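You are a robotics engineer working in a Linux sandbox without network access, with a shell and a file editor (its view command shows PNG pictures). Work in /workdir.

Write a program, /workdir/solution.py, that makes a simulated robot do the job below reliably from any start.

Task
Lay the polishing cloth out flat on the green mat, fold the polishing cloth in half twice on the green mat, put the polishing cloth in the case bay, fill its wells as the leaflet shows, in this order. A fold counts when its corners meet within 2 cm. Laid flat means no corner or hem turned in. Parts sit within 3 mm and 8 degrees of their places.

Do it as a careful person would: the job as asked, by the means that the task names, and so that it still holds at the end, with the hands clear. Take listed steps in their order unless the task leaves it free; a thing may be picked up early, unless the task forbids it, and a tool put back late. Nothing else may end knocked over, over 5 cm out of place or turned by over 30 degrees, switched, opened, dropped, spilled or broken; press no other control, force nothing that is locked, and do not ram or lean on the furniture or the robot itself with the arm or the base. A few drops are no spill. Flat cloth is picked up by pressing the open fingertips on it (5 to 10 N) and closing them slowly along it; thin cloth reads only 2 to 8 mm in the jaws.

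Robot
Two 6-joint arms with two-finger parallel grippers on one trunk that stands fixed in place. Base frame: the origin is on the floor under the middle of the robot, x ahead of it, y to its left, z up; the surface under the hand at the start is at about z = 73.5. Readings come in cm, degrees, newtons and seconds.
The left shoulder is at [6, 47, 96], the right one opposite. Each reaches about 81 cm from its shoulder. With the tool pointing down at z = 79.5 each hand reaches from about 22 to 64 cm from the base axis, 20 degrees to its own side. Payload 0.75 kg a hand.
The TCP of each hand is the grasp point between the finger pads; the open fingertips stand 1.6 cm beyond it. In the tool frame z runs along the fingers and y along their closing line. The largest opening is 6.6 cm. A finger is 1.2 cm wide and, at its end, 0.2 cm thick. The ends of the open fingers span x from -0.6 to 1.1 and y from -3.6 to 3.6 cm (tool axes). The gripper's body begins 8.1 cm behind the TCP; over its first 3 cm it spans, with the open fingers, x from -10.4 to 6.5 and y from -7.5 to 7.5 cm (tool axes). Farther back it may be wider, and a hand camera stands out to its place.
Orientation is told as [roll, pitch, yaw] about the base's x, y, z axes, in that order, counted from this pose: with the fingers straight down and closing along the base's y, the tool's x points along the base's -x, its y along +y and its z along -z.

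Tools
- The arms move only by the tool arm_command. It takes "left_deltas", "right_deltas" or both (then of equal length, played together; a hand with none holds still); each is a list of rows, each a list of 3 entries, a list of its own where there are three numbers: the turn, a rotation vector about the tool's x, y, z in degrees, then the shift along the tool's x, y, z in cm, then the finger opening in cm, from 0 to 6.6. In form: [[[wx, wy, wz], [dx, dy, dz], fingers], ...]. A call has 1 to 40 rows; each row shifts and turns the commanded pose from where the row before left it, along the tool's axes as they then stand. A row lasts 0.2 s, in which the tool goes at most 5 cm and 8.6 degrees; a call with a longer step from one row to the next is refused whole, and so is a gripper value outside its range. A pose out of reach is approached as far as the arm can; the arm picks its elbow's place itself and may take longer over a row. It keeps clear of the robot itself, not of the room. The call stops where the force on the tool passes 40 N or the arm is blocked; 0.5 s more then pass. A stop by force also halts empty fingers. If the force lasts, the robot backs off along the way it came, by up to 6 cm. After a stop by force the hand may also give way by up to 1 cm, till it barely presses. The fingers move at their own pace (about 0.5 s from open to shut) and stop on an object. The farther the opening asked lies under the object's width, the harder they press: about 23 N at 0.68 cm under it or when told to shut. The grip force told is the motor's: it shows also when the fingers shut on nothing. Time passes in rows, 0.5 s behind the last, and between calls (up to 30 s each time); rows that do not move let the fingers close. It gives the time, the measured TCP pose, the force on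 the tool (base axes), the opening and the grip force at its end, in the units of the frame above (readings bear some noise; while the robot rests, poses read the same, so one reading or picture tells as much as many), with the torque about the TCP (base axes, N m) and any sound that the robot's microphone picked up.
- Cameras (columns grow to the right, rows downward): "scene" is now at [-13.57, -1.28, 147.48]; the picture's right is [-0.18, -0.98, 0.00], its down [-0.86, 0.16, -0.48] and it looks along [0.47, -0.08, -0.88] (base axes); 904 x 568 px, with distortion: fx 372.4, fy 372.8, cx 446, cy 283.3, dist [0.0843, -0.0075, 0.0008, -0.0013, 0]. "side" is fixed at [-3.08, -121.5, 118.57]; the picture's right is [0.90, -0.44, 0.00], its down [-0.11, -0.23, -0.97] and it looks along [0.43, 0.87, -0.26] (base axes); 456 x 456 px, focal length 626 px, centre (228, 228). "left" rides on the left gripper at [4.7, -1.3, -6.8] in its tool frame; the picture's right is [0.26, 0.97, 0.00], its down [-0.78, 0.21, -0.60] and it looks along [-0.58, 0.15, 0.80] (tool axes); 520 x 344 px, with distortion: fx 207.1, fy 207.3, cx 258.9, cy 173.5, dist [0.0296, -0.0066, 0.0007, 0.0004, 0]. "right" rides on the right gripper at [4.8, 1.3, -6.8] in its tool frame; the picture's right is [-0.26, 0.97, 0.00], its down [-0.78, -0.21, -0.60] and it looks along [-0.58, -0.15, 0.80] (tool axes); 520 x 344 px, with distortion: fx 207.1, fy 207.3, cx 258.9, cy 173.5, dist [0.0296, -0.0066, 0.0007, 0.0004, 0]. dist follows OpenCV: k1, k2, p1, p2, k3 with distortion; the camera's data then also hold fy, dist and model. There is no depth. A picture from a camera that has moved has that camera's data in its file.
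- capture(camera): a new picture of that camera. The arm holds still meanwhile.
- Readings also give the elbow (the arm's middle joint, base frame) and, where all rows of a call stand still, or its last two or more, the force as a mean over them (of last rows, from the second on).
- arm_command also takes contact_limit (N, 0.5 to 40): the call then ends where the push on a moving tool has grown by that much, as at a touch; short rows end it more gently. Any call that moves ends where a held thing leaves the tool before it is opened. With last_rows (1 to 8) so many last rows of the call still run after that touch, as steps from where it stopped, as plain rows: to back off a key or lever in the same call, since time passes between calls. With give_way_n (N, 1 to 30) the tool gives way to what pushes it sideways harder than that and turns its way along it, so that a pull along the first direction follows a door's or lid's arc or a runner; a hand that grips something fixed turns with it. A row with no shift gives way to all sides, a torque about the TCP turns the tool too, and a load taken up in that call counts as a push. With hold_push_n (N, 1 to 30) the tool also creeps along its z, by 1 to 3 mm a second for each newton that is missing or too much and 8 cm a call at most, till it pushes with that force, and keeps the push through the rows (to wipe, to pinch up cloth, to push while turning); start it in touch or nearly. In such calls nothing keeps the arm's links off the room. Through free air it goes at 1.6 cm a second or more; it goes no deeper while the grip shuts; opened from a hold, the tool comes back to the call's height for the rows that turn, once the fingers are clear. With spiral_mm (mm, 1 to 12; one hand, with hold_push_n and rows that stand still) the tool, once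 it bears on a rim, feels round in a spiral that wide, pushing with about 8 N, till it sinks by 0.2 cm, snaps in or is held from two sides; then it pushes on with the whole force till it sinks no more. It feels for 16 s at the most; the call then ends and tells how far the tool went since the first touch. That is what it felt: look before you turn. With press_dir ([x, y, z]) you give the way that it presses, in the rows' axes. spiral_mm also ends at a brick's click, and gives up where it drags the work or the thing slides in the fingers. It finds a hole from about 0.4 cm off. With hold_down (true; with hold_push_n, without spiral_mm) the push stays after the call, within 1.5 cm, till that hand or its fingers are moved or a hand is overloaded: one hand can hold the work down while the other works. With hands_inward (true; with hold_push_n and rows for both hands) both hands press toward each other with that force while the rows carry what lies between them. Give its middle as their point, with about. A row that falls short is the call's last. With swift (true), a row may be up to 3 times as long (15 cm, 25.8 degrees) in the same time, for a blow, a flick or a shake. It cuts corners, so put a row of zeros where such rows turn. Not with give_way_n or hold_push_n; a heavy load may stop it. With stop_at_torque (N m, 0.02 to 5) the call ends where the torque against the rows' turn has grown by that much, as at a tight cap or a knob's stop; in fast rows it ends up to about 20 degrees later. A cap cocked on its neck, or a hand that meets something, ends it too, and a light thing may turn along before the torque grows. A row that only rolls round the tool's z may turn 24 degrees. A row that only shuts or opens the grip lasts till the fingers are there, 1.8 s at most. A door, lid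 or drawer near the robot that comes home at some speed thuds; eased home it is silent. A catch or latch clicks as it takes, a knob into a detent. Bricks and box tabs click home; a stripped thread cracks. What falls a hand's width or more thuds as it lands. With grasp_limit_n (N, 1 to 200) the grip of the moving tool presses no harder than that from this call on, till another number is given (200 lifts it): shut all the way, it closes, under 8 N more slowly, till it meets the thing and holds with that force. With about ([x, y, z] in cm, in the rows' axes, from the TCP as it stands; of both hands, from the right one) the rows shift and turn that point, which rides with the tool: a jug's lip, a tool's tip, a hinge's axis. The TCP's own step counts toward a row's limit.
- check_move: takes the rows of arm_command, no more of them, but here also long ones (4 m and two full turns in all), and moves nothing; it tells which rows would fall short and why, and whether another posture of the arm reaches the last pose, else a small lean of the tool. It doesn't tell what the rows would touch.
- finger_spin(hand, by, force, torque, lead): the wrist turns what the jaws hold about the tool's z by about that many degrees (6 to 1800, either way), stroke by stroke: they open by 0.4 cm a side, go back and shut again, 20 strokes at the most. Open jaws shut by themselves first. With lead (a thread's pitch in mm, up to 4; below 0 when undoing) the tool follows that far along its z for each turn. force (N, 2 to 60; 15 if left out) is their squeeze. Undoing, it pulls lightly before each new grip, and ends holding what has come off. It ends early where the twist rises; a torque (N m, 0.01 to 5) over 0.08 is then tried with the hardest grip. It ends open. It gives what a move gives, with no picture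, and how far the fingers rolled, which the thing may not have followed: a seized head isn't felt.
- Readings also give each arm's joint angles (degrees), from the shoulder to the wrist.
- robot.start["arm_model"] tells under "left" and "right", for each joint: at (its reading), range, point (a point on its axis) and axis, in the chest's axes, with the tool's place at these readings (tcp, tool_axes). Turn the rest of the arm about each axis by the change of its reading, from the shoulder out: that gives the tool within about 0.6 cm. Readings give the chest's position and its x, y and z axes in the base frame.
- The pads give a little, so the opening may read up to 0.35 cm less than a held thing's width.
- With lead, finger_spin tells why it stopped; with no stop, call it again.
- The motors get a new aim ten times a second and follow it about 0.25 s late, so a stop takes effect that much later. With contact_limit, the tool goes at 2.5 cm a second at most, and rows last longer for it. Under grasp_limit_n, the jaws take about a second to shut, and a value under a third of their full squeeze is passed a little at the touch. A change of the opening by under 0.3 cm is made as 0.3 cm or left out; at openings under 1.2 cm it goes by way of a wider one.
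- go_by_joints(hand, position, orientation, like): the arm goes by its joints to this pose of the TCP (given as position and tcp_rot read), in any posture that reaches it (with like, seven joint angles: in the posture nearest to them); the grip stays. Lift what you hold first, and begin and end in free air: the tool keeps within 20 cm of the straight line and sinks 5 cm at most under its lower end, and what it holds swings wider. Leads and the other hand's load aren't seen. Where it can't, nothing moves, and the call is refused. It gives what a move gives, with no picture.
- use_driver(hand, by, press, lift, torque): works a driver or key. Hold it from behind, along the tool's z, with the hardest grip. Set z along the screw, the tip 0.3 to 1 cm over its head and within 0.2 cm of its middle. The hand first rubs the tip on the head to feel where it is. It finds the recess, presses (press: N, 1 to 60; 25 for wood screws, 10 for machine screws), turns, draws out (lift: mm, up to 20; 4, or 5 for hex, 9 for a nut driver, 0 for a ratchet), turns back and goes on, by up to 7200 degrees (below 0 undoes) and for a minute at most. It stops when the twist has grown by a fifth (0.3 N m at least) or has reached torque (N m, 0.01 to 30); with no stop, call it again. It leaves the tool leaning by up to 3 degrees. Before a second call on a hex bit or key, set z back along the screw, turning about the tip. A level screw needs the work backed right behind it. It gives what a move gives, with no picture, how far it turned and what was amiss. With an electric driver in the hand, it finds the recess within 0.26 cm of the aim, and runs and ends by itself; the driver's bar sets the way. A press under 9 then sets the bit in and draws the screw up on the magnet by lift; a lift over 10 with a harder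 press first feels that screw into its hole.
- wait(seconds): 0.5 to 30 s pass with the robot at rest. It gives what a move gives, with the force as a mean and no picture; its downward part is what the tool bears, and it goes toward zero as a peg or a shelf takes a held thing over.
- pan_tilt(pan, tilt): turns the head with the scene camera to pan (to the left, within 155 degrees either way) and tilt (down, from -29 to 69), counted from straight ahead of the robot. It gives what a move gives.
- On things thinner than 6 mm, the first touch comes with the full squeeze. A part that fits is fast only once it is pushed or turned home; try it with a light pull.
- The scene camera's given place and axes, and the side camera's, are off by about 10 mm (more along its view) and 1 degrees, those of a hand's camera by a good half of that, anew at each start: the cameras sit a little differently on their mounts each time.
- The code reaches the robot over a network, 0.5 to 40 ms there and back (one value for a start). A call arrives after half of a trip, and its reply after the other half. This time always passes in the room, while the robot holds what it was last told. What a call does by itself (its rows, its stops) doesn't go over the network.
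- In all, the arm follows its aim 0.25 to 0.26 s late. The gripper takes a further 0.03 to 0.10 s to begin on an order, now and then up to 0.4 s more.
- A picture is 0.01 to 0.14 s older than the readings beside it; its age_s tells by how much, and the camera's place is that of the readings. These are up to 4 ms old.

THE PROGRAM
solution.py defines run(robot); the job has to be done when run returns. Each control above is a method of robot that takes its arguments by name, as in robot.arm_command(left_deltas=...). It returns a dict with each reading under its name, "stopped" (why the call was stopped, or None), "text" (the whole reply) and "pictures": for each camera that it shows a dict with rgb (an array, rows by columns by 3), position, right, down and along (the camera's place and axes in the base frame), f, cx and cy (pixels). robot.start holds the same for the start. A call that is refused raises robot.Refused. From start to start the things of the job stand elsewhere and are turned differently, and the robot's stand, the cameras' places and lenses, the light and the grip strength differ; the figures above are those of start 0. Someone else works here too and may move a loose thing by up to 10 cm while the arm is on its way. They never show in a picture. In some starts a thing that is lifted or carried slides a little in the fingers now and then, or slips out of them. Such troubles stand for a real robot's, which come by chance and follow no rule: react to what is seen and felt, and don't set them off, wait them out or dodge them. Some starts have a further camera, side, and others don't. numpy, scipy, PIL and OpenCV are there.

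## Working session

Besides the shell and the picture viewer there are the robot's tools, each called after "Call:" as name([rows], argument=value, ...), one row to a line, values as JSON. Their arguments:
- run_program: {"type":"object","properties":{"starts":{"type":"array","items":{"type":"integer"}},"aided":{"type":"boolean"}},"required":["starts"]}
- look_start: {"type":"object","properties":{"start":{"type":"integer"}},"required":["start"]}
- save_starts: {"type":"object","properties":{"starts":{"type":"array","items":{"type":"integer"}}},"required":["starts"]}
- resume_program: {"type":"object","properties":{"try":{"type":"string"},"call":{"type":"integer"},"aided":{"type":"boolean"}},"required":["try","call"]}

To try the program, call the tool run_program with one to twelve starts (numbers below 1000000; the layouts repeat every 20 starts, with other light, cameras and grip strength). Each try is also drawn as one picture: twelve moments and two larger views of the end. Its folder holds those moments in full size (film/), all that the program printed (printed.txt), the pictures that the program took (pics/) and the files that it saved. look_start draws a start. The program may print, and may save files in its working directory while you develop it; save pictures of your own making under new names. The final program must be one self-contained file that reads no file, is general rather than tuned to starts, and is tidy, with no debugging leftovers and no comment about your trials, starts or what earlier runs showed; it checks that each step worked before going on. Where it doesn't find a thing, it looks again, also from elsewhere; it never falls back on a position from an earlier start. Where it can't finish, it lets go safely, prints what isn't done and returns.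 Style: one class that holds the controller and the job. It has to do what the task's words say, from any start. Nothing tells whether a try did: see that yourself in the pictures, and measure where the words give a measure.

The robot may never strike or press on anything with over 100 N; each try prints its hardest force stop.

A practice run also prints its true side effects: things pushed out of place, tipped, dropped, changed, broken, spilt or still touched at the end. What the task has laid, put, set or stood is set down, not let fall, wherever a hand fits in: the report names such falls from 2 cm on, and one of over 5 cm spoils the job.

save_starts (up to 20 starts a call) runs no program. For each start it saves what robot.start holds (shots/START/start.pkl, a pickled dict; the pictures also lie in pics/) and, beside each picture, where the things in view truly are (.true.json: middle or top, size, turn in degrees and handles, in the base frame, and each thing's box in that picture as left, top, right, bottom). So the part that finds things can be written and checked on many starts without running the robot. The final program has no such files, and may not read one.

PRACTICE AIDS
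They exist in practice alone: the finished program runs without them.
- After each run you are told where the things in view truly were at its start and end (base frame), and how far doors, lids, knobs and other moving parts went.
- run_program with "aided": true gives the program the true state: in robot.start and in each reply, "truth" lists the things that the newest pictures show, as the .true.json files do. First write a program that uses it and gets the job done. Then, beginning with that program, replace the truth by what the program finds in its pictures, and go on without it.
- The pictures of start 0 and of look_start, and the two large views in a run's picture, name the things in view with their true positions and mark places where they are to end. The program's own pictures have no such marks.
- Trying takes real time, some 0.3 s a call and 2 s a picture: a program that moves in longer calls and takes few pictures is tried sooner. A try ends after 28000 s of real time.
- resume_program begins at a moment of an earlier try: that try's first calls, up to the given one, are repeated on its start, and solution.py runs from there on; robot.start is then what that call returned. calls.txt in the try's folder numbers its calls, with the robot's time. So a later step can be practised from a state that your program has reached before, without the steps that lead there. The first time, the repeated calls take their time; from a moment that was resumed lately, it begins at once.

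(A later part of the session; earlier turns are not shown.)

View /workdir/tmp/m.png

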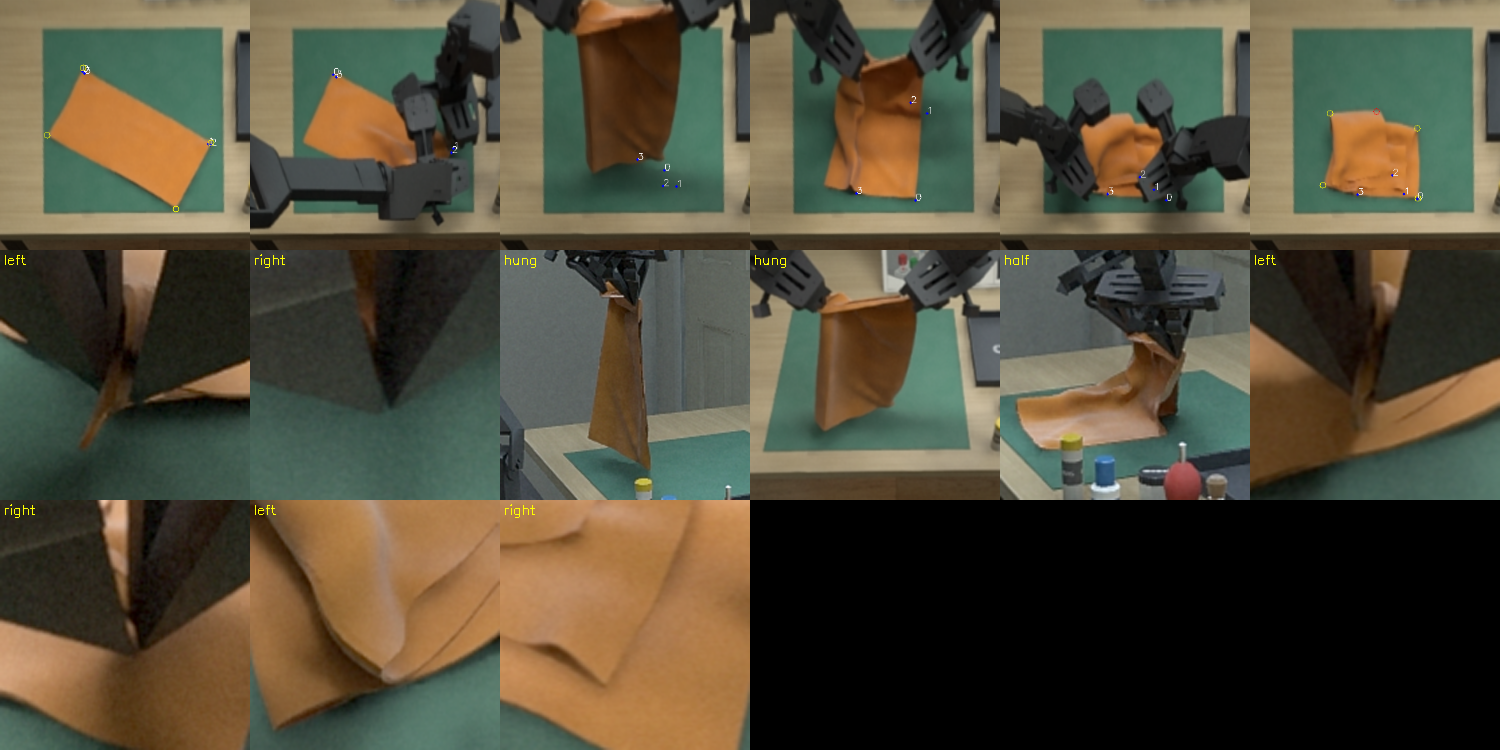

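```bash
cd /workdir && cat src/45_flat.py
```

```text
    # ----------------------------------------------------- laying it out flat

    def laying_line(self):
        """The y at which to lay the cloth, and the x up to which the hands then reach its far corners."""
        def rated(y):
            spot = self.corner_spot("right", {"tip": vec(self.mat[0] - 15.5, y - 15.5, MAT_Z), "yaw": 45}, INSET)
            x = self.farthest_hem(y)
            return (abs(y - self.mat[1]) + 4 * max(0, self.mat[0] + 12.5 - x)
                    + (20 if spot is None else abs(wrap(yaw_of(spot[1]) - 45, 180)) / 10)), y, x

        self.line = self.line or min(map(rated, self.mat[1] + np.arange(-2.4, 2.5, 0.8)))[1:]
        return self.line

    def farthest_hem(self, y):
        """The x up to which both hands can stroke out the far corners of a cloth whose middle is at y."""
        for x in self.mat[0] + np.arange(13, -2, -0.5):
            points = {h: vec(x - 0.9, y + SIDE[h] * (CLOTH / 2 - 0.9), MAT_Z) for h in HANDS}
            if all(self.stroke_between(h, point, point) for h, point in points.items()):
                break
        return x

    def square_corners(self, sight):
        """The corners of a cloth that lies about square: far left, near left, near right, far right."""
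        return [self.box_corner(sight, way) for way in (45, 135, 225, 315)]

    def is_flat(self, sight, lenience=0):
        corners = self.square_corners(sight)
        tips = np.array([c["tip"] for c in corners])
        hems = norm(tips - np.roll(tips, 1, 0))
        self.trace("flat? area %.0f hems %s angles %s blunt %s over %.1f" % (sight["area"], hems.round(1), np.round([c["angle"] for c in corners]), np.round([c["blunt"] for c in corners], 1), self.overhang(sight)), [])
        return (sight["area"] > 862 - 15 * lenience and hems.min() > 28.5 - lenience / 2
                and all(60 < c["angle"] < 105 and c["blunt"] < 0.8 + lenience / 4 for c in corners)
                and self.overhang(sight) < 0.6 + lenience and abs(wrap(heading(tips[0] - tips[1]))) < 15)

    def is_nearly_flat(self, sight, pulled):
        """Whether pulling the far corners would do: they lie a little short, or the whole cloth lies too near."""
        corners = self.square_corners(sight)
        tips = np.array([c["tip"] for c in corners])
        hanging = tips[:, 0] < self.mat[0] - TABLE_EDGE + 1.5
        if hanging.any() and sight["area"] > max(600, 0.74 * np.prod(sight["sides"])):
            return True
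        return (sight["area"] > (0.85 * np.prod(sight["sides"]) if hanging.any() else 740)
                and norm(tips - np.roll(tips, 1, 0))[[0, 2]].min() > 24.5
                and tips[[0, 3], 0].min() > min(self.mat[0] + 3.5, self.laying_line()[1] - 5)
                and all(hanging[i] or self.corner_doubt(corners[i]) < 1.5 for i in (1, 2))
                and all(self.own_doubt(c) < 2.5 and not (pulled and c["angle"] > 105) for c in corners[::3]))

    def held_doubts(self, corner):
        """The doubts with which this corner was taken, if a hand has just let go of it."""
        return [doubt for point, doubt in self.let_go_at if norm((corner["tip"] - point)[:2]) < 3.2]

    def tries_at(self, corner):
        return sum(norm(corner["tip"] - tip) < 1.5 for tip in self.tried)

    def own_doubt(self, corner):
        """Like corner_doubt, but a good corner stays trusted however the fingers have bent it."""
        return min([self.corner_doubt(corner), 4] + [max(doubt, 0.9) for doubt in self.held_doubts(corner)])

    def drawing_goal(self):
        return vec(np.clip(self.mat[0] - 13, 34, 39), np.clip(self.mat[1] - 12, -5, 4), MAT_Z)

    def drag(self, hand, lift):
        """Bring the held corner down at the drawing goal, so that the cloth trails behind it.

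        With lift, the cloth is first hung up and taken out over the mat.
        """
        goal = self.drawing_goal()
        if lift:
            point, yaw, _ = self.station(hand)
            run = self.on_mat(11, TABLE_END - 3) - goal if hand == "left" else vec(17, 14, 0)
            height = 36 if hand == "left" else 42
            tops = [goal + UP * height + run * share for share in np.arange(1, 0, -0.1)]
            top = next((p for p in tops if self.leaning(hand, p + toward(45) * 2, yaw, 30) is not None), tops[-1])
            self.carry([{hand: (at_height(point, MAT_Z + height), yaw, 0)}, {hand: (top, yaw, 30)}])
        back = heading(self.aim(hand)[0] - goal)
        self.carry([{hand: self.held_station(hand, at_height(goal + toward(back) * gap, z), back)}
                    for gap, z in ((6, MAT_Z + 3), (2.5, MAT_Z + 0.8), (0, MAT_Z + 0.3))])
        self.trace("dragged", [hand])

    def draw_out(self, sight):
        """Draw the cloth across the mat by one corner, which straightens the hems that meet there.

        Best is a corner that points at the goal from afar, since the rest then stays behind and opens out.
        """
        goal = self.drawing_goal()

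        def must_lift(hand, corner):
            way = corner["tip"] - goal
            return hand == "right" or norm(way) < 12 or abs(wrap(heading(way) - corner["yaw"])) > 110

        def cost(option):
            hand, c = option
            place = 5 if must_lift(hand, c) else max(0, (c["tip"] - goal) @ vec(1, 0.8, 0) - 14) / 6
            return min(self.corner_doubt(c), 4) + (hand == "right") + 3 * self.tries_at(c) + place

        options = [(h, c) for c in sight["corners"] for h in HANDS if self.corner_spot(h, c, INSET)]
        if not options or self.surface(sight["outline"].mean(0)) == FLOOR_Z:
            return self.open_square(sight)
        hand, corner = min(options, key=cost)
        self.trace("draw out %s" % (corner["tip"] - self.mat), [])
        if self.take_corners({hand: corner}):
            self.drag(hand, must_lift(hand, corner))

    def hem_to_take(self, sight, wish, weight):
        """The two corners that look most like the ends of one hem: (cost, corners, way); or None.

        The way is 1 where the cloth lies ahead of that hem and -1 where behind; one against the wish costs weight.
        """
        options = []
        for left, right in permutations(sight["corners"], 2):
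            hem = left["tip"] - right["tip"]
            if norm(hem) < 16 or abs(wrap(heading(hem) - 90)) > 75:
                continue
            line = right["tip"] + hem * np.linspace(0.1, 0.9, 9)[:, None]
            astray = norm(line[:, None] - sight["outline"]).min(1).max()
            way = -np.sign(np.cross(hem, sight["outline"].mean(0) - right["tip"])[2])
            cost = (sum(self.own_doubt(c) + 2 * self.tries_at(c) for c in (left, right)) + astray / 4
                    + max((28.5 - norm(hem)) / 3, min((norm(hem) - 29.5) * 1.2, 5), 0) + weight * (way != wish)
                    + 1.5 * (not self.held_doubts(left) + self.held_doubts(right)))
            options.append((cost, {"left": left, "right": right}, way))
        options.sort(key=lambda option: option[0])
        return next((option for option in options if self.corner_spots(option[1], TIP_INSET)), None)

    def hem_stations(self, x, y, height, span, way, least=0):
        """Both hands on a hem that lies across at x, with the cloth toward way (1 ahead, -1 behind).

        A span wider than a hem reaches out to the left, away from the parts.
        """
        y += max(0, span - CLOTH) / 2
        return {h: self.held_station(h, vec(x, y + SIDE[h] * span / 2, MAT_Z + height), -SIDE[h] * (90 - 45 * way),
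                                     least) for h in HANDS}

    def laying_path(self, span, way):
        """The stations that lay the cloth down from its hanging height, trailing toward way; or None.

        Trailing behind, it is let down beside the table and drawn up over the edge, which smooths it. Trailing
        ahead, it is swung out and drawn a long way, which unrolls whatever is turned under.
        """
        (y, farthest), height, x = self.laying_line(), CLOTH + 4 + 1.5 * way, self.mat[0]
        far, brink = min(x + 10.5, farthest - 2), x - TABLE_EDGE - 4
        nearest = next(at for at in np.arange(TRUNK_X + 1, x, 0.5)
                       if all(self.leaning(h, vec(at - 0.5, y + SIDE[h] * 14, MAT_Z + 1)) is not None for h in HANDS))
        for short in np.arange(0, 15, 0.5):
            if way < 0:
                steps = ((x - 14, height, 25), (brink, height, 10), (brink, 20, 0), (brink + 12, 10, 0),
                         (far - short - 9, 3.5, 0), (far - short + 0.3, 1.8, 0), (far - short, 0.3, 0))
            else:
                out = x + 15 - short
                near = max(nearest, brink + 6.5 - 2 * max(0, short - 1.5))
                steps = ((out - 12, height, 25), (out, height, 25), (out - 10, 26, 20), (near + 8, 10, 0),
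                         (near + 2, 4, 0), (near, 1.2, 0))
            path = [self.hem_stations(at, y, z, span, way, lean) for at, z, lean in steps]
            if self.ways_along(path[:2], 1) and self.ways_along(path[-2:], 1) and self.ways_along(path, 2):
                return path
        return None

    def lay_out(self, corners, way):
        """Hang the cloth from two corners and lay it down trailing toward way; gives the way it was laid, or 0.

        Where they prove not to be the ends of a hem, it is drawn over the table's edge to bare true corners.
        """
        path = self.take_corners(corners, TIP_INSET) and self.laying_path(CLOTH - 1, way)
        if not path:
            return 0
        x, y, height = (path[0]["left"][0] + path[0]["right"][0]) / 2 - UP * (MAT_Z - 0.5)
        lifted = {h: (point + UP * 4, yaw, lean) for h, (point, yaw, lean) in zip(HANDS, map(self.station, HANDS))}
        gap = min(self.hand_gap() - 0.5, 25.5)
        if not (self.carry([lifted, self.hem_stations(x, y, CLOTH - 7, min(gap, 24), way, 25)], 3.5)
                and self.carry([self.hem_stations(x, y, height, gap, way, 25)], 1.4)):
            return 0
        span = self.draw_taut(lambda span: self.hem_stations(x, y, height, span, way, 25), gap + 1, 41.5, 3.45 + 0.35 * way)
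        self.trace("hang %.1f way %d" % (span, way), HANDS)
        way = way if 25 < span < 31.5 else -1
        path = self.holds_all() and self.laying_path(span + 0.8, way)
        legs = path and (((path[:3], 3), (path[3:], 2.2)) if way < 0 else ((path[:1], 1), (path[1:3], 4.6), (path[3:], 2.2)))
        if not (legs and all(self.carry(*leg) and self.holds_all() for leg in legs)):
            return 0
        self.trace("laid", HANDS)
        self.let_go(*HANDS, opening=3.6)
        return way

    def stroke_between(self, hand, start, end):
        """How the shut fingertips can stroke the mat from start to end: (start, axes, end); or None."""
        far = max(start, end, key=lambda p: norm(p - self.shoulder[hand])) - UP * 1.2
        out = self.bearing(hand, far)
        for change in sorted(range(-90, 91, 30), key=abs):
            leaning = [turn(toward(out - 90) * lean) @ tool_axes(out + change) for lean in range(0, 47, 3)]
            leaning = [axes for axes in leaning if self.reaches(hand, far, axes, 1.5)]
            axes = next((axes for margin in (4, 2.5, 1.5) for axes in leaning if self.reaches(hand, far, axes, margin)), None)
            if axes is not None and min(self.clearance(p, axes, 0) for p in (start, end)) > 0.8:
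                return start + UP * (0.1 + 0.49 * np.sin(np.radians(lean_of(axes)))), axes, end
        return None

    def corner_stroke(self, hand, corner, near, goal):
        """The stroke (start, axes, end) that brings a far corner to goal; None if there is none.

        Where the corner is out of reach, the fingertips push it ahead from a place on the side hem toward near.
        """
        inward = toward(-135 * SIDE[hand]) * 1.3
        for back, short in [(0, 0), (0, 0.4), (0, 0.8)] + [(back, 0.4) for back in np.arange(1.5, 20, 1.5)]:
            aside = vec(0, -SIDE[hand] * min(back / 10, 0.7), 0)
            start = inward + aside + unit(near - corner["tip"]) * back if back else toward(corner["yaw"]) * 1.3
            stroke = self.stroke_between(hand, at_height(corner["tip"] + start, MAT_Z),
                                         goal + inward + aside - vec(back + short, 0, 0))
            if stroke is not None:
                return stroke
        return None

    def stroke(self, plan):
        """Press the shut fingertips on the cloth and slide them along {hand: (start, axes, end)}."""
        self.approach({h: (point + UP * 4.5, axes) for h, (point, axes, _) in plan.items()}, 0)
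        self.touch_down({h: plan[h][:2] for h in plan})
        self.correct_touch({h: plan[h][:2] for h in plan}, 0.45)
        self.slide({h: plan[h][2] for h in plan})
        self.lift_off(*plan)

    def stroke_corners(self, corners, stroke_for):
        """Look closely at {hand: corner}, then stroke each as stroke_for(hand, corner) plans it."""
        plan = {h: stroke_for(h, corners[h]) for h in HANDS}
        if None in plan.values():
            return
        self.approach({h: (point + UP * 6, axes) for h, (point, axes, _) in plan.items()}, OPEN)
        corners = {h: self.corner_from_hand(h, corners[h]) for h in HANDS}
        if None not in corners.values():
            plan = {h: stroke_for(h, corners[h]) or plan[h] for h in HANDS}
            self.trace("strokes %s" % [((p - self.mat)[:2].round(1), (e - self.mat)[:2].round(1)) for p, _, e in plan.values()], [])
            self.stroke(plan)

    def pull_corners(self, sight):
        """Stroke the far corners out to where they belong, which draws the whole cloth onto the mat.

        Where that is out of reach, corners that have just been let go are first smoothed as far as the hands get.
        """
        far_left, near_left, near_right, far_right = self.square_corners(sight)
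        near = {"left": near_left["tip"], "right": near_right["tip"]}
        middle = vec(np.clip(max(tip[0] for tip in near.values()) + CLOTH + 0.2, self.mat[0] + 12.4, self.mat[0] + 17),
                     np.clip((near["left"] + near["right"])[1] / 2, self.mat[1] - 2.4, self.mat[1] + 2), MAT_Z)
        if self.held_doubts(far_right) and self.laying_line()[1] < self.mat[0] + 12:
            middle[:2] = self.laying_line()[::-1]
        self.let_go_at = []
        corners = {h: dict(corner, tip=min(sight["outline"], key=lambda p: norm(p - corner["tip"])))
                   for h, corner in zip(HANDS, (far_left, far_right))}
        self.stroke_corners(corners, lambda h, corner: self.corner_stroke(
            h, corner, near[h], middle + vec(0, SIDE[h] * (CLOTH / 2 + 0.1), 0)))

    def is_rucked(self, sight):
        """Whether the far corners have been pushed far enough, but the near ones have followed too far."""
        tips = np.array([corner["tip"] for corner in self.square_corners(sight)]) - self.mat
        return (self.laying_line()[1] < self.mat[0] + 12 and tips[::3, 0].min() > 11
                and norm(tips[::3] - tips[1:3]).min() < CLOTH - 1.4)

    def draw_back(self, sight):
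        """Stroke the near corners back, which takes the ruck out."""
        far_left, near_left, near_right, far_right = self.square_corners(sight)
        goals = {"left": far_left["tip"] - vec(CLOTH, 0, 0), "right": far_right["tip"] - vec(CLOTH, 0, 0)}
        self.stroke_corners({"left": near_left, "right": near_right}, lambda h, corner: self.stroke_between(
            h, *(at_height(tip + toward(-45 * SIDE[h]) * 1.8, MAT_Z) for tip in (corner["tip"], goals[h]))))

    def spread_sides(self, sight):
        """Stroke the side hems apart a little behind the far corners, which opens the pleats left by the fingers."""
        far_left, near_left, near_right, far_right = (corner["tip"] for corner in self.square_corners(sight))
        across = unit(near_left - near_right)

        def strokes(edges):
            plan = {}
            for h, edge in edges.items():
                start = at_height(edge - across * SIDE[h] * 1.3, MAT_Z)
                end = start + across * (((near_left + near_right) / 2 - start) @ across + SIDE[h] * (CLOTH / 2 - 0.9))
                plan[h] = self.stroke_between(h, start, end)
            return None if None in plan.values() else plan

        places = [{"left": far_left + unit(near_left - far_left) * back, "right": far_right + unit(near_right - far_right) * back}
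                  for back in (6, 7.5, 4.5, 9, 11)]
        edges = next(filter(strokes, places), None)
        if edges is None:
            return
        self.approach({h: (point + UP * 6, axes) for h, (point, axes, _) in strokes(edges).items()}, OPEN)
        found = {h: self.edge_near(self.look_placed(h), edges[h], -across * SIDE[h]) for h in HANDS}
        if all(edge is not None for edge in found.values()):
            plan = strokes(found) or strokes(edges)
            if plan:
                self.trace("spread %s" % [((p - self.mat)[:2].round(1), (e - self.mat)[:2].round(1)) for p, _, e in plan.values()], [])
                self.stroke(plan)

    def open_strip(self, sight):
        """Stroke a once folded cloth's upper corners back and lay it out by the lower ones; gives as lay_out does."""
        corners = {h: self.box_corner(sight, 45 * SIDE[h]) for h in HANDS}
        plan = {h: self.stroke_between(h, *(at_height(corners[h]["tip"] + toward(-135 * SIDE[h]) * inset, MAT_Z)
                                            for inset in (3, 6.8))) for h in HANDS}
        if None not in plan.values():
            self.stroke(plan)
        return self.lay_out(corners, -1)

    def open_square(self, sight):
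        """Hang a twice folded cloth up, best by the top layer of its open corner, and draw it out."""
        corners = sorted((self.box_corner(sight, self.fold_heading + way) for way in (135, 225, 45, 315)), key=self.tries_at)
        for corner, inset, hand in product(corners, (2.3, 3.5, 5, 8, 11), HANDS):
            if all(self.corner_spot(hand, corner, inset + more) for more in (0, 0.8)):
                if self.take_corners({hand: corner}, inset):
                    self.drag(hand, True)
                return

    def unfold(self, sight):
        """Open a cloth that lies folded; gives the way that it was laid out, or 0."""
        laid = 0
        if sight["area"] < 330:
            self.open_square(sight)
        elif sight["sides"][0] < 19.5 and np.ptp(sight["outline"][:, 0]) < 21:
            laid = self.open_strip(sight)
        self.put_down()
        return laid

    def smooth(self, laid, lenience):
        """Stroke the cloth for as long as it is nearly flat and gains by it; gives (the last sight, whether to stop there)."""
        scores, pulls = [], 0
        while True:
            sight = self.see_cloth()
            if sight is None or self.is_flat(sight, min(lenience + max(0, pulls - 1) / 2, 1.5)):
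                return sight, True
            scores.append(sight["area"] - 15 * max(0, self.overhang(sight)))
            if sum(np.diff(scores) < 8) > 2 or len(scores) > 8 or not self.is_nearly_flat(sight, pulls):
                return sight, False
            if laid and min(c["angle"] for c in self.square_corners(sight)[::3]) < 77:
                laid = 0
                self.spread_sides(sight)
            elif self.is_rucked(sight):
                self.draw_back(sight)
            else:
                pulls += 1
                self.pull_corners(sight)

    def lay_flat(self, laid):
        """Lay the cloth out till it is seen to lie flat on the mat; gives that sight, or None.

        laid is the way that it has just been laid out, or 0.
        """
        ways = [laid]
        for attempt in range(LAYINGS):
            sight, over = self.smooth(ways[-1], attempt // 4 / 2)
            if over:
                return sight
            hem = self.hem_to_take(sight, -ways[-1] or -1, 6 if ways[-1] else 2)
            self.trace("hem %s" % (hem and (round(hem[0], 1), hem[2]),), [])
            if hem and hem[0] < (13 if self.tried else 2.5) and ways[-2:] != [hem[2]] * 2:
                ways.append(self.lay_out(*hem[1:]))
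            else:
                ways.append(0)
                self.draw_out(sight)
            self.put_down()
        return None
```

```bash
cd /workdir && cat src/10_arms.py src/30_cloth_sight.py; sed -n 1,45p src/00_head.py
```

```text
    # ------------------------------------------------------------------ arms

    def read_tcp(self, hand):
        angles = self.reading[hand + "_tcp_rot"]
        axes = Rotation.from_euler("xyz", angles, degrees=True).as_matrix() @ TOOL_DOWN
        return np.array(self.reading[hand + "_position"], float), axes

    def arm_plane(self, hand, point, axes):
        """The turn into the arm's upright plane, and a key for how near two postures are."""
        wrist = point - HAND * axes[:, 2]
        return turn(UP * heading(wrist - self.shoulder[hand])), np.r_[point, wrist]

    def arm_error(self, hand, point, axes):
        """Shift and turn from a read pose to the true one, smoothed over all sightings but the last."""
        if not self.arm_errors[hand]:
            return np.zeros(3), np.eye(3)
        plane, key = self.arm_plane(hand, point, axes)
        keys, errors = (np.array(column) for column in zip(*self.arm_errors[hand][-40:]))

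        def likeness(a):
            return 4 + np.exp(-(norm(a - keys) / 45) ** 2) + 0.05 * np.exp(-(norm(a - keys) / 20) ** 2)

        noise = np.diag([0.1] * (len(keys) - 1) + [0.001])
        error = likeness(key) @ np.linalg.solve(likeness(keys[:, None]) + noise, errors)
        return plane @ error[:3], turn(plane @ error[3:])

    def note_arm_error(self, hand, read, true):
        plane, key = self.arm_plane(hand, *read)
        error = np.r_[plane.T @ (true[0] - read[0]), plane.T @ rotvec(true[1] @ read[1].T)]
        self.arm_errors[hand].append((key, error))

    def true_pose(self, hand, point, axes):
        shift, rotation = self.arm_error(hand, point, axes)
        return point + shift, rotation @ axes

    def tcp_for(self, hand, point, axes):
        read = point, axes
        for _ in range(3):
            shift, rotation = self.arm_error(hand, *read)
            read = point - shift, rotation.T @ axes
        return read[0] - read[1] @ TIP, read[1]

    def pose(self, hand):
        """Where the fingertips are."""
        point, axes = self.read_tcp(hand)
        return self.true_pose(hand, point + axes @ TIP, axes)

    def aim(self, hand):
        """Where the fingertips are told to be."""
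        point, axes = self.command[hand]
        return self.true_pose(hand, point + axes @ TIP, axes)

    def reaches(self, hand, point, axes, margin=2.4):
        """Whether the arm gets there, margin within its limits and with the gripper's body over the table."""
        if max(point[2], MAT_Z) + (BODY_CORNERS @ axes[2]).min() < MAT_Z + 0.3:
            return False
        shift, rotation = self.arm_error(hand, point, axes)
        point, axes = point - shift, rotation.T @ axes
        wrist = point - axes @ TIP - HAND * axes[:, 2] - self.shoulder[hand]
        span, out = norm(wrist), norm(wrist[:2])
        if not 16 < span < UPPER_ARM + FOREARM - margin or (point[0] < TRUNK_X and point[2] < TABLE_Z + 9):
            return False
        rise = np.arctan2(out, wrist[2]) - np.arccos((UPPER_ARM ** 2 + span ** 2 - FOREARM ** 2)
                                                     / (2 * UPPER_ARM * span))
        elbow = UPPER_ARM * (toward(heading(wrist)) * np.sin(rise) + UP * np.cos(rise))
        forearm = unit(wrist - elbow)
        bent_down = np.cross(forearm, axes[:, 2]) @ toward(heading(wrist) + 90)
        return np.degrees(rise) < 81.3 - margin and bent_down > 0.3 and forearm @ axes[:, 2] > -0.5

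    @staticmethod
    def gripper_boxes(opening):
        fingers = np.array([[[-half, opening / 2, top], [half, opening / 2 + thick, top + 1.65]]
                            for half, thick, top in ((1.1, 0.9, -1.65), (1.6, 1.6, -3.3), (2.1, 2.3, -4.95), (2.6, 3, -6.6))])
        return np.concatenate([BODY, fingers])

    def off_gripper(self, points, pose, opening):
        """How far each of the points is from a gripper in this pose."""
        boxes, local = self.gripper_boxes(opening), (points - pose[0]) @ pose[1]
        local[:, 1] = np.abs(local[:, 1])
        return norm(np.maximum(np.maximum(boxes[:, :1] - local, local - boxes[:, 1:]), 0)).min(0)

    def clearance(self, point, axes, opening=OPEN, ignore=()):
        """How far the gripper stays from the parts and, unless it works on one of them (ignore), the case."""
        balls = [np.r_[foot + axis * z, radius] for name, (foot, axis) in self.places.items() if name not in ignore
                 for low, high, radius, _ in PARTS[name]["bands"] for z in np.linspace(low + radius / 3, high - radius / 3, 3)]
        if self.case is not None and not ignore:
            rim = [(x, y) for x in np.arange(-9, 9.1, 1.2) for y in (-13, -10.5, -8, -5.6, 14)]
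            rim += [(x, y) for x in (-9.8, 9.8) for y in np.arange(-5, 13, 1.2)]
            balls += [np.r_[self.in_case(x, y, CASE_Z - 0.8), 1] for x, y in rim]
        if not balls:
            return np.inf
        balls = np.array(balls)
        return (self.off_gripper(balls[:, :3], (point, axes), opening) - balls[:, 3]).min()

    def hands_apart(self, left, right):
        """How far the two grippers stay from each other in these poses."""
        shares = np.stack(np.meshgrid(*[np.linspace(0, 1, 5)] * 3), -1).reshape(-1, 1, 3)
        points = (BODY[:, 0] + shares * (BODY[:, 1] - BODY[:, 0])).reshape(-1, 3)
        return min(self.off_gripper(a[0] + points @ a[1].T, b, 4).min() for a, b in ((left, right), (right, left)))

    def bearing(self, hand, point):
        return heading(point - self.shoulder[hand])

    def leaning(self, hand, point, yaw=None, wish=0):
        """Tool axes with this yaw that lean away from the shoulder as near to the wish as the reach allows; or None.

        High over the table they lean a little more, since a stretched arm reads its friction as a great force.
        """
        out = self.bearing(hand, point)

        def axes(lean):
            return turn(toward(out - 90) * lean) @ tool_axes(out if yaw is None else yaw)

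        for lean in np.r_[np.arange(wish, 85, 2), np.arange(wish - 2, -1, -2)]:
            if self.reaches(hand, point, axes(lean)):
                for _ in range(int(np.clip(point[2] - MAT_Z - 4, 0, 5))):
                    lean += 2 * (not self.reaches(hand, point, axes(lean), 5) and self.reaches(hand, point, axes(lean + 2)))
                return axes(lean)
        return None

    @staticmethod
    def rows_between(start, end, step):
        """Rows that lead the hands together from start to end; each is {hand: (TCP point, axes, opening)}."""
        turns = {h: rotvec(start[h][1].T @ end[h][1]) for h in end}
        count = max(max(norm(end[h][0] - start[h][0]) / step, norm(turns[h]) / 8.3) for h in end)
        count = max(1, int(np.ceil(count)))
        return [{h: (start[h][0] + (end[h][0] - start[h][0]) * f, start[h][1] @ turn(turns[h] * f), end[h][2]) for h in end}
                for f in np.arange(1, count + 1) / count]

    def present_row(self, hands):
        return {h: self.command[h] + (self.opening[h],) for h in hands}

    def route(self, ways, step=4.0):
        """Rows through the waypoints; each is {hand: (point, axes, opening)}, with None for no change."""
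        rows = [self.present_row([h for way in ways for h in way])]
        for way in ways:
            goal = dict(rows[-1])
            for h, (point, axes, opening) in way.items():
                pose = goal[h][:2] if point is None else self.tcp_for(h, point, axes)
                goal[h] = pose + (goal[h][2] if opening is None else opening,)
            rows += self.rows_between(rows[-1], goal, step)
        return rows[1:]

    def holds(self, hand):
        return self.opening[hand] == 0 and self.reading[hand + "_opening"] > 0.015

    def play(self, rows, **options):
        """Send the rows; False if the robot stopped on the way.

        It also stops for its own friction, and where fingertips leave cloth that they only pressed on;
        then the rows are taken up again.
        """
        holding, false_stops = list(filter(self.holds, HANDS)), 0
        while rows:
            passed = [self.present_row(rows[0])] + rows[:40]
            deltas = {h + "_deltas": [[rotvec(a[h][1].T @ b[h][1]).tolist(), (a[h][1].T @ (b[h][0] - a[h][0])).tolist(),
                                       float(b[h][2])] for a, b in zip(passed, passed[1:])] for h in rows[0]}
            lags = {h: self.command[h][0] - self.read_tcp(h)[0] for h in rows[0]}
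            self.reading = self.robot.arm_command(**deltas, **options)
            stop = self.reading["stopped"] or "".join(line for line in self.reading["text"].splitlines() if "short by" in line)
            found = re.search(r"row (\d+)", stop)
            last = min(int(found.group(1)) if found else 40, len(passed) - 1)
            for h, (point, axes, self.opening[h]) in passed[last].items():
                self.command[h] = (point, axes)
            if "now the measured one" in stop:
                self.command = {h: self.read_tcp(h) for h in HANDS}
            elif stop:
                for h in lags:
                    self.place_command(h, [row[h] for row in passed[:last + 1]], h + " hand out of reach" in stop, lags[h])
            rows = rows[last:]
            if stop:
                false_stops += 1
                harmless = "left the tool" in stop or ("passed its limit" in stop and self.way_is_free(passed[last]))
                if not harmless or false_stops > 6 or not all(map(self.holds, holding)):
                    return False
                rows = self.rows_between(self.present_row(lags), passed[last], 1.2) + rows
        return True

    def way_is_free(self, row):
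        """Whether the hands touch nothing, with this row leading through the air or up from the table."""
        poses = {h: self.pose(h) for h in HANDS}
        rises = {h: row[h][0][2] - self.read_tcp(h)[0][2] for h in row}
        return (not self.held and self.hands_apart(*poses.values()) > 1
                and all((rise > 0.5 or poses[h][0][2] + min(rise, 0) > MAT_Z + 4)
                        and self.clearance(*poses[h], self.opening[h]) > 0.5 for h, rise in rises.items()))

    def place_command(self, hand, passed, short, lag):
        """After a stop the command lies on the rows' line, as far as the tool got, unless the arm fell short."""
        point, axes = self.read_tcp(hand)
        best = np.inf
        for a, b in zip(passed, passed[1:]):
            for f in np.linspace(0, 1, 11):
                pose = (a[0] + (b[0] - a[0]) * f, a[1] @ turn(rotvec(a[1].T @ b[1]) * f))
                miss = norm(pose[0] - point) + 0.05 * norm(rotvec(pose[1].T @ axes))
                if miss < best:
                    best, self.command[hand] = miss, pose
        if best > 2.5 or short:
            self.command[hand] = (point + lag, axes)

    def move(self, hand, point, axes=None, opening=None, step=4.0, rest=0, **options):
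        axes = self.aim(hand)[1] if axes is None else axes
        ways = [{hand: (point, axes, opening)}] + [{hand: (None, None, None)}] * rest
        return self.play(self.route(ways, step), **options)

    def steer(self, goals, **options):
        """One step to {hand: (point, axes)} that also makes up for how far the hand trails."""
        way = {}
        for h, (point, axes) in goals.items():
            (at, turned), (aim, aimed) = self.pose(h), self.aim(h)
            lag, twist = aim - at, rotvec(aimed @ turned.T)
            way[h] = (point + lag / max(1, norm(lag) / 2.5), turn(twist / max(1, norm(twist) / 7)) @ axes, None)
        return self.play(self.route([way], 1.5), **options)

    def station(self, hand, point=None, axes=None):
        """A pose, by default the present aim, as (point, yaw, least lean) with the yaw as the wrist counts it."""
        if point is None:
            point, axes = self.aim(hand)
        out = self.bearing(hand, point)
        return point, out + wrap(yaw_of(axes) - out), lean_of(axes)

    def ways_along(self, stations, step=4.6):
        """Waypoints through a list of {hand: station} that lean as the reach needs; None if out of reach."""
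        ways = []
        for start, end in zip(stations, stations[1:]):
            count = int(max(max(norm(end[h][0] - start[h][0]) / step, abs(end[h][1] - start[h][1]) / 24) for h in end)) + 1
            for f in np.arange(1, count + 1) / count:
                ways.append({})
                for h in end:
                    point, yaw, least = (u + (v - u) * f for u, v in zip(start[h], end[h]))
                    ways[-1][h] = (point, self.leaning(h, point, yaw, least), None)
                    if ways[-1][h][1] is None:
                        return None
        return ways

    def room_along(self, stations):
        """The least clearance on the way through these stations; far below zero if they are out of reach."""
        ways = self.ways_along(stations[:1] + stations)
        return -99 if ways is None else min(self.clearance(*way[h][:2], 3) for way in ways for h in way)

    def carry(self, stations, step=2.5, **options):
        """Take the hands together from where they are through a list of {hand: station}."""
        ways = self.ways_along([{h: self.station(h) for h in stations[0]}] + stations, step)
        return ways is not None and self.play(self.route(ways, 4.95), **options)

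    def approach(self, poses, opening):
        """Go over everything on the table to {hand: (point, axes)}."""
        start = {h: self.station(h) for h in poses}
        end = {h: self.station(h, *poses[h]) for h in poses}
        stations = [start]
        if any(norm((end[h][0] - start[h][0])[:2]) > 6 or abs(end[h][1] - start[h][1]) > 30 for h in poses):
            stations += [{h: (at_height(p, max(p[2], TRAVEL_Z)), yaw, lean) for h, (p, yaw, lean) in place.items()}
                         for place in (start, end)]
        ways = (self.ways_along(stations) or []) + [{h: poses[h] + (None,) for h in poses}]
        ways = [{h: way[h][:2] + (opening,) for h in way} for way in ways]
        return self.play(self.route(ways + [{h: (None, None, None) for h in poses}], 4.8))

    def grip(self, openings, **options):
        """Work the fingers through {hand: openings} with the arms still."""
        count = max(len(o) for o in openings.values())
        return self.play([{h: self.command[h] + (o[min(i, len(o) - 1)],) for h, o in openings.items()}
                          for i in range(count)], **options)

    def parking(self, hand):
        return self.shoulder[hand] + vec(18, 0, 8), tool_axes(-10 * SIDE[hand])

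    def park(self, *hands):
        """Raise the hands, then draw them back beside the shoulders."""
        hands, opening = hands or HANDS, None if self.held else OPEN
        if "left" in hands and self.hands_apart(*map(self.pose, HANDS)) < 5:
            self.move("left", self.aim("left")[0] + vec(0, 12, 3))
        if not self.approach({h: self.parking(h) for h in hands}, opening):
            for h in 2 * hands:
                point = self.pose(h)[0]
                self.move(h, point + UP * 2 - toward(self.bearing(h, point)) * 6 * (point[2] > TABLE_Z + 1.5))
                self.approach({h: self.parking(h)}, opening)
        for h in hands:
            if norm(self.pose(h)[0] - self.aim(h)[0]) > 2:
                self.command[h] = self.read_tcp(h)
                self.approach({h: self.parking(h)}, opening)

    # ------------------------------------------------------ seeing the cloth

    def behind_fingers(self, camera):
        """The pixels of a hand's picture that its fingers cover."""
        point, axes = self.pose_behind(camera)
        gap = self.reading[camera["name"] + "_opening"] / 2
        shape = np.array([[x, gap + y, z] for xs, ys, z in (((-0.6, 0.6), (-0.1, 0.3), 0.1), ((-2.4, 1.7), (0, 2.4), -5))
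                          for x in xs for y in ys])
        covered = np.zeros(camera["rgb"].shape[:2], np.uint8)
        for side in (1, -1):
            pixels = self.project(camera, point + (shape * vec(1, side, 1)) @ axes.T)
            cv2.fillConvexPoly(covered, cv2.convexHull(np.clip(pixels, -999, 1999).astype(np.int32)), 1)
        return covered

    def cloth_outline(self, camera, centre=None, z=MAT_Z + 0.1):
        """The cloth's outline from above, anticlockwise in steps of 0.2, and which of it is in plain view.

        With a centre, only the part near it. None if no cloth shows.
        """
        if centre is None:
            cell, (x, y) = 0.125, np.meshgrid(np.arange(-30, 32, 0.125), np.arange(-24, 52, 0.125))
        else:
            middle = (centre - self.mat) @ self.mat_axes
            cell, (x, y) = 0.06, np.meshgrid(*(middle[i] + np.arange(-11, 11, 0.06) for i in (0, 1)))
        ground = np.stack([x, y, np.full_like(x, z - MAT_Z)], -1) @ self.mat_axes.T + self.mat
        pixels = self.project(camera, ground)
        rgb = cv2.GaussianBlur(self.sample(camera["rgb"], pixels), (0, 0), 1)
        plain = 1 - (self.behind_fingers(camera) if camera["name"] in HANDS else 0 * camera["rgb"][..., 0])
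        plain = (self.sample(plain.astype(np.float32), pixels) > 0.99).astype(np.uint8)
        red, blue = self.chroma(rgb)
        over_mat = np.maximum(abs(x), abs(y)) < MAT / 2 - 0.6
        mask = np.where(over_mat, (red > 0.06) & (rgb[..., 0] > 35), (red > 0.29) & (red - blue > 0.62)) & plain
        mask = cv2.morphologyEx(mask, cv2.MORPH_CLOSE, np.ones((5, 5), np.uint8))
        outlines = cv2.findContours(mask, cv2.RETR_EXTERNAL, cv2.CHAIN_APPROX_NONE)[0]
        outline = max(outlines, key=cv2.contourArea, default=None)
        if outline is None or cv2.contourArea(outline) * cell ** 2 < (60 if centre is None else 6):
            return None
        if cv2.contourArea(outline, oriented=True) < 0:
            outline = outline[::-1]
        cells = outline[:, 0, 1], outline[:, 0, 0]
        plain = cv2.erode(plain, np.ones((7, 7), np.uint8), borderValue=0)[cells]
        points = sum(np.roll(ground[cells], shift, 0) for shift in (-2, -1, 0, 1, 2)) / 5
        length = np.r_[0, np.cumsum(norm(np.roll(points, -1, 0) - points))]
        stations = np.arange(0, length[-1], 0.2)
        points = np.stack([np.interp(stations, length[:-1], points[:, i]) for i in range(3)], -1)
        return points, np.interp(stations, length[:-1], plain) > 0.9

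    @staticmethod
    def corners_of(outline):
        """The outline's corners: tip, inward heading, angle, blunt (tip to outline) and both straight runs."""
        points, plain = outline
        ahead, behind = (unit(np.roll(points, shift, 0) - points) for shift in (-12, 12))
        sharp = np.where(np.cross(ahead, behind)[:, 2] > 0, (ahead * behind).sum(1), -1)
        peaks = sharp >= np.max([np.roll(sharp, shift) for shift in range(-10, 11)], 0)
        corners = []
        for i in np.flatnonzero(peaks & (sharp > -0.75) & plain):
            lines = []
            for way in (1, -1):
                run = (i + way * np.arange(4, 160)) % len(points)
                near = points[run[:15]][plain[run[:15]]]
                if len(near) < 7:
                    break
                along = np.linalg.svd(near - near.mean(0))[2][0]
                along = along * np.sign(along @ (near[-1] - near[0]))
                off = np.abs(np.cross(along, points[run] - near.mean(0))[:, 2])
                bent = np.flatnonzero(off > 0.25 + 0.016 * np.arange(len(run)))
                lines.append((near.mean(0), along, 0.2 * (4 + (bent[0] if len(bent) else len(run)))))
            if len(lines) < 2 or lines[0][1] @ lines[1][1] < -0.95:
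                continue
            (a, u, run_ahead), (b, v, run_behind) = lines
            tip = a + u * np.cross(b - a, v)[2] / np.cross(u, v)[2] if u @ v < 0.95 else points[i] - u
            blunt = norm(points - tip).min()
            corners.append({"tip": tip if blunt < 0.8 else points[i], "yaw": heading(u + v), "blunt": blunt,
                            "angle": np.degrees(np.arccos(u @ v)), "runs": (run_ahead, run_behind)})
        return corners

    @staticmethod
    def corner_doubt(corner):
        """How unlike a true corner of the cloth this is; under 1 it is a good one."""
        return (abs(corner["angle"] - 88) / 25 + max(0, corner["blunt"] - 0.3) / 0.4
                + max(0, 6 - min(corner["runs"])) / 4 + max(0, 12 - max(corner["runs"])) / 20)

    def sight_of(self, outline):
        """The cloth's outline, its corners (the best first), its area and its enclosing box."""
        flat = outline[0][:, :2].astype(np.float32)
        box = cv2.minAreaRect(flat)
        return {"outline": outline[0], "corners": sorted(self.corners_of(outline), key=self.corner_doubt),
                "area": cv2.contourArea(flat), "sides": sorted(box[1]),
                "box": np.array([at_height(p, MAT_Z) for p in cv2.boxPoints(box)])}

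    def see_cloth(self):
        """The sight of the cloth round the mat or else in the bay; None if it does not show."""
        for camera in self.scene_views():
            outline = self.cloth_outline(camera) or self.cloth_outline(camera, self.bay(), FLOOR_Z + 0.6)
            sight = outline and self.sight_of(outline)
            if sight and sight["area"] > 60:
                return sight
        return None

    def layer_step(self, camera, outline, way):
        """How plainly the hem of an upper layer shows, in percent, inside the edge that faces the heading way."""
        inside = np.zeros(camera["rgb"].shape[:2], np.float32)
        cv2.fillPoly(inside, [self.project(camera, outline).round().astype(np.int32)], 1)
        middle, steps = outline.mean(0), []
        band = grid(3.5, 9, 0.1).reshape(-1, 71, 3) + vec(((outline - middle) @ toward(way)).max() - 2.5, 0, 0)
        for slant in range(-12, 13, 4):
            pixels = self.project(camera, middle + band @ turn(UP * (way + slant)).T)
            light = np.log(self.sample(camera["rgb"], pixels) @ vec(1, 0.5, 0) + 5)
            shown = cv2.erode(1.0 * (self.sample(inside, pixels) > 0.99), np.ones((9, 9)))
            fine, broad = (cv2.GaussianBlur(light * shown, (0, 0), width, sigmaY=1)
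                           / (cv2.GaussianBlur(shown, (0, 0), width, sigmaY=1) + 1e-6) for width in (0.8, 2.5))
            steps.append(np.abs(cv2.blur((fine - broad) * shown, (1, 50))).max())
        return 100 * max(steps)

    def box_corner(self, sight, way):
        """The cloth's corner that lies farthest along the heading way; its doubt is high if it is amiss."""
        ideal = max(sight["box"], key=lambda p: p @ toward(way))
        corner = min(sight["corners"], key=lambda c: norm(c["tip"] - ideal), default=None)
        if corner is None or norm(corner["tip"] - ideal) > 4:
            return {"tip": ideal, "yaw": way + 180, "blunt": 4, "angle": 90, "runs": (0, 0)}
        return corner

    def overhang(self, sight):
        return np.abs((sight["outline"] - self.mat) @ self.mat_axes)[:, :2].max() - MAT / 2

    def corner_from_hand(self, hand, corner):
        """The same corner as the hand's camera shows it, or None if the cloth's edge is not there."""
        outline = self.cloth_outline(self.look_placed(hand), corner["tip"])
        if outline is None:
            return None

        def unlike(other):
            return norm(other["tip"] - corner["tip"]) / 3 + abs(wrap(other["yaw"] - corner["yaw"])) / 60

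        best = min(self.corners_of(outline), key=unlike, default=None)
        if best and unlike(best) < 1.3:
            return best
        near = outline[0][outline[1] & (norm(outline[0] - corner["tip"]) < 3.5)]
        return dict(corner, tip=near[(near @ toward(corner["yaw"])).argmin()]) if len(near) else None
"""Lay out and fold a polishing cloth, put it in its case and fill the case's wells.

Lengths are in cm and angles in degrees, in the robot's base frame. A pose is
(point, axes) of the middle between the fingertips, where it truly is.
"""
import re
from itertools import permutations, product, takewhile

import cv2
import numpy as np
from scipy.optimize import least_squares
from scipy.spatial.transform import Rotation

HANDS = ("left", "right")
SIDE = {"left": 1, "right": -1}
OTHER = {"left": "right", "right": "left"}
UP = np.array([0.0, 0.0, 1.0])
TOOL_DOWN = np.diag([-1.0, 1.0, -1.0])
TIP = np.array([0.4, 0.0, 1.6])     # the fingertips, from the TCP in tool axes
UPPER_ARM, FOREARM, HAND = 30.6, 30.0, 20.0
TRUNK_X = 23.5                      # near the table the hands keep this far ahead of the robot's middle
OPEN = 6.6
BODY = np.array([                   # boxes round the gripper, in tool axes from the fingertips
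    [[-3.4, -7.5, -10.1], [2.6, 7.5, -6.6]],
    [[-10.8, -2.5, -14.6], [2.6, 2.5, -9.7]],
    [[2.6, -3.5, -11.0], [6.3, 3.5, -7.9]],
    [[-4.5, -4.5, -23.0], [4.5, 4.5, -10.0]]])
BODY_CORNERS = np.array([[box[i, 0], box[j, 1], box[k, 2]] for box in BODY for i, j, k in np.ndindex(2, 2, 2)])

TABLE_Z = 73.5
MAT_Z = 73.7
TRAVEL_Z = 88.0                     # fingertips at this height clear all that stands on the table
TABLE_EDGE, TABLE_END = 24.0, 38.0  # from the mat's middle toward the robot, and to the left
MAT = 37.0                          # side of the green mat
CLOTH = 30.0                        # side of the cloth
INSET, TIP_INSET = 1.1, 0.65        # how far from its tip a corner is pinched: to drag, and to hang a hem flat
ROUNDS = 12                         # how often the cloth is laid out and folded at the most
LAYINGS = 30                        # how often it is taken up in one round to get it flat
ROLL = 33                           # how far the hands tip over as they lay the second fold down
CASE_Z = 75.7                       # top of the case's block of wells
FLOOR_Z = 73.9                      # floor of the wells and the bay
WELL_DEPTH = 1.68                   # below the chamfer
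BAY = np.array([0.0, 5.0, 0.0])     # the bay's middle, in the case's axes

# The parts in the leaflet's order. well: x, y and radius in the case's axes; grip: the fingertips' height
```

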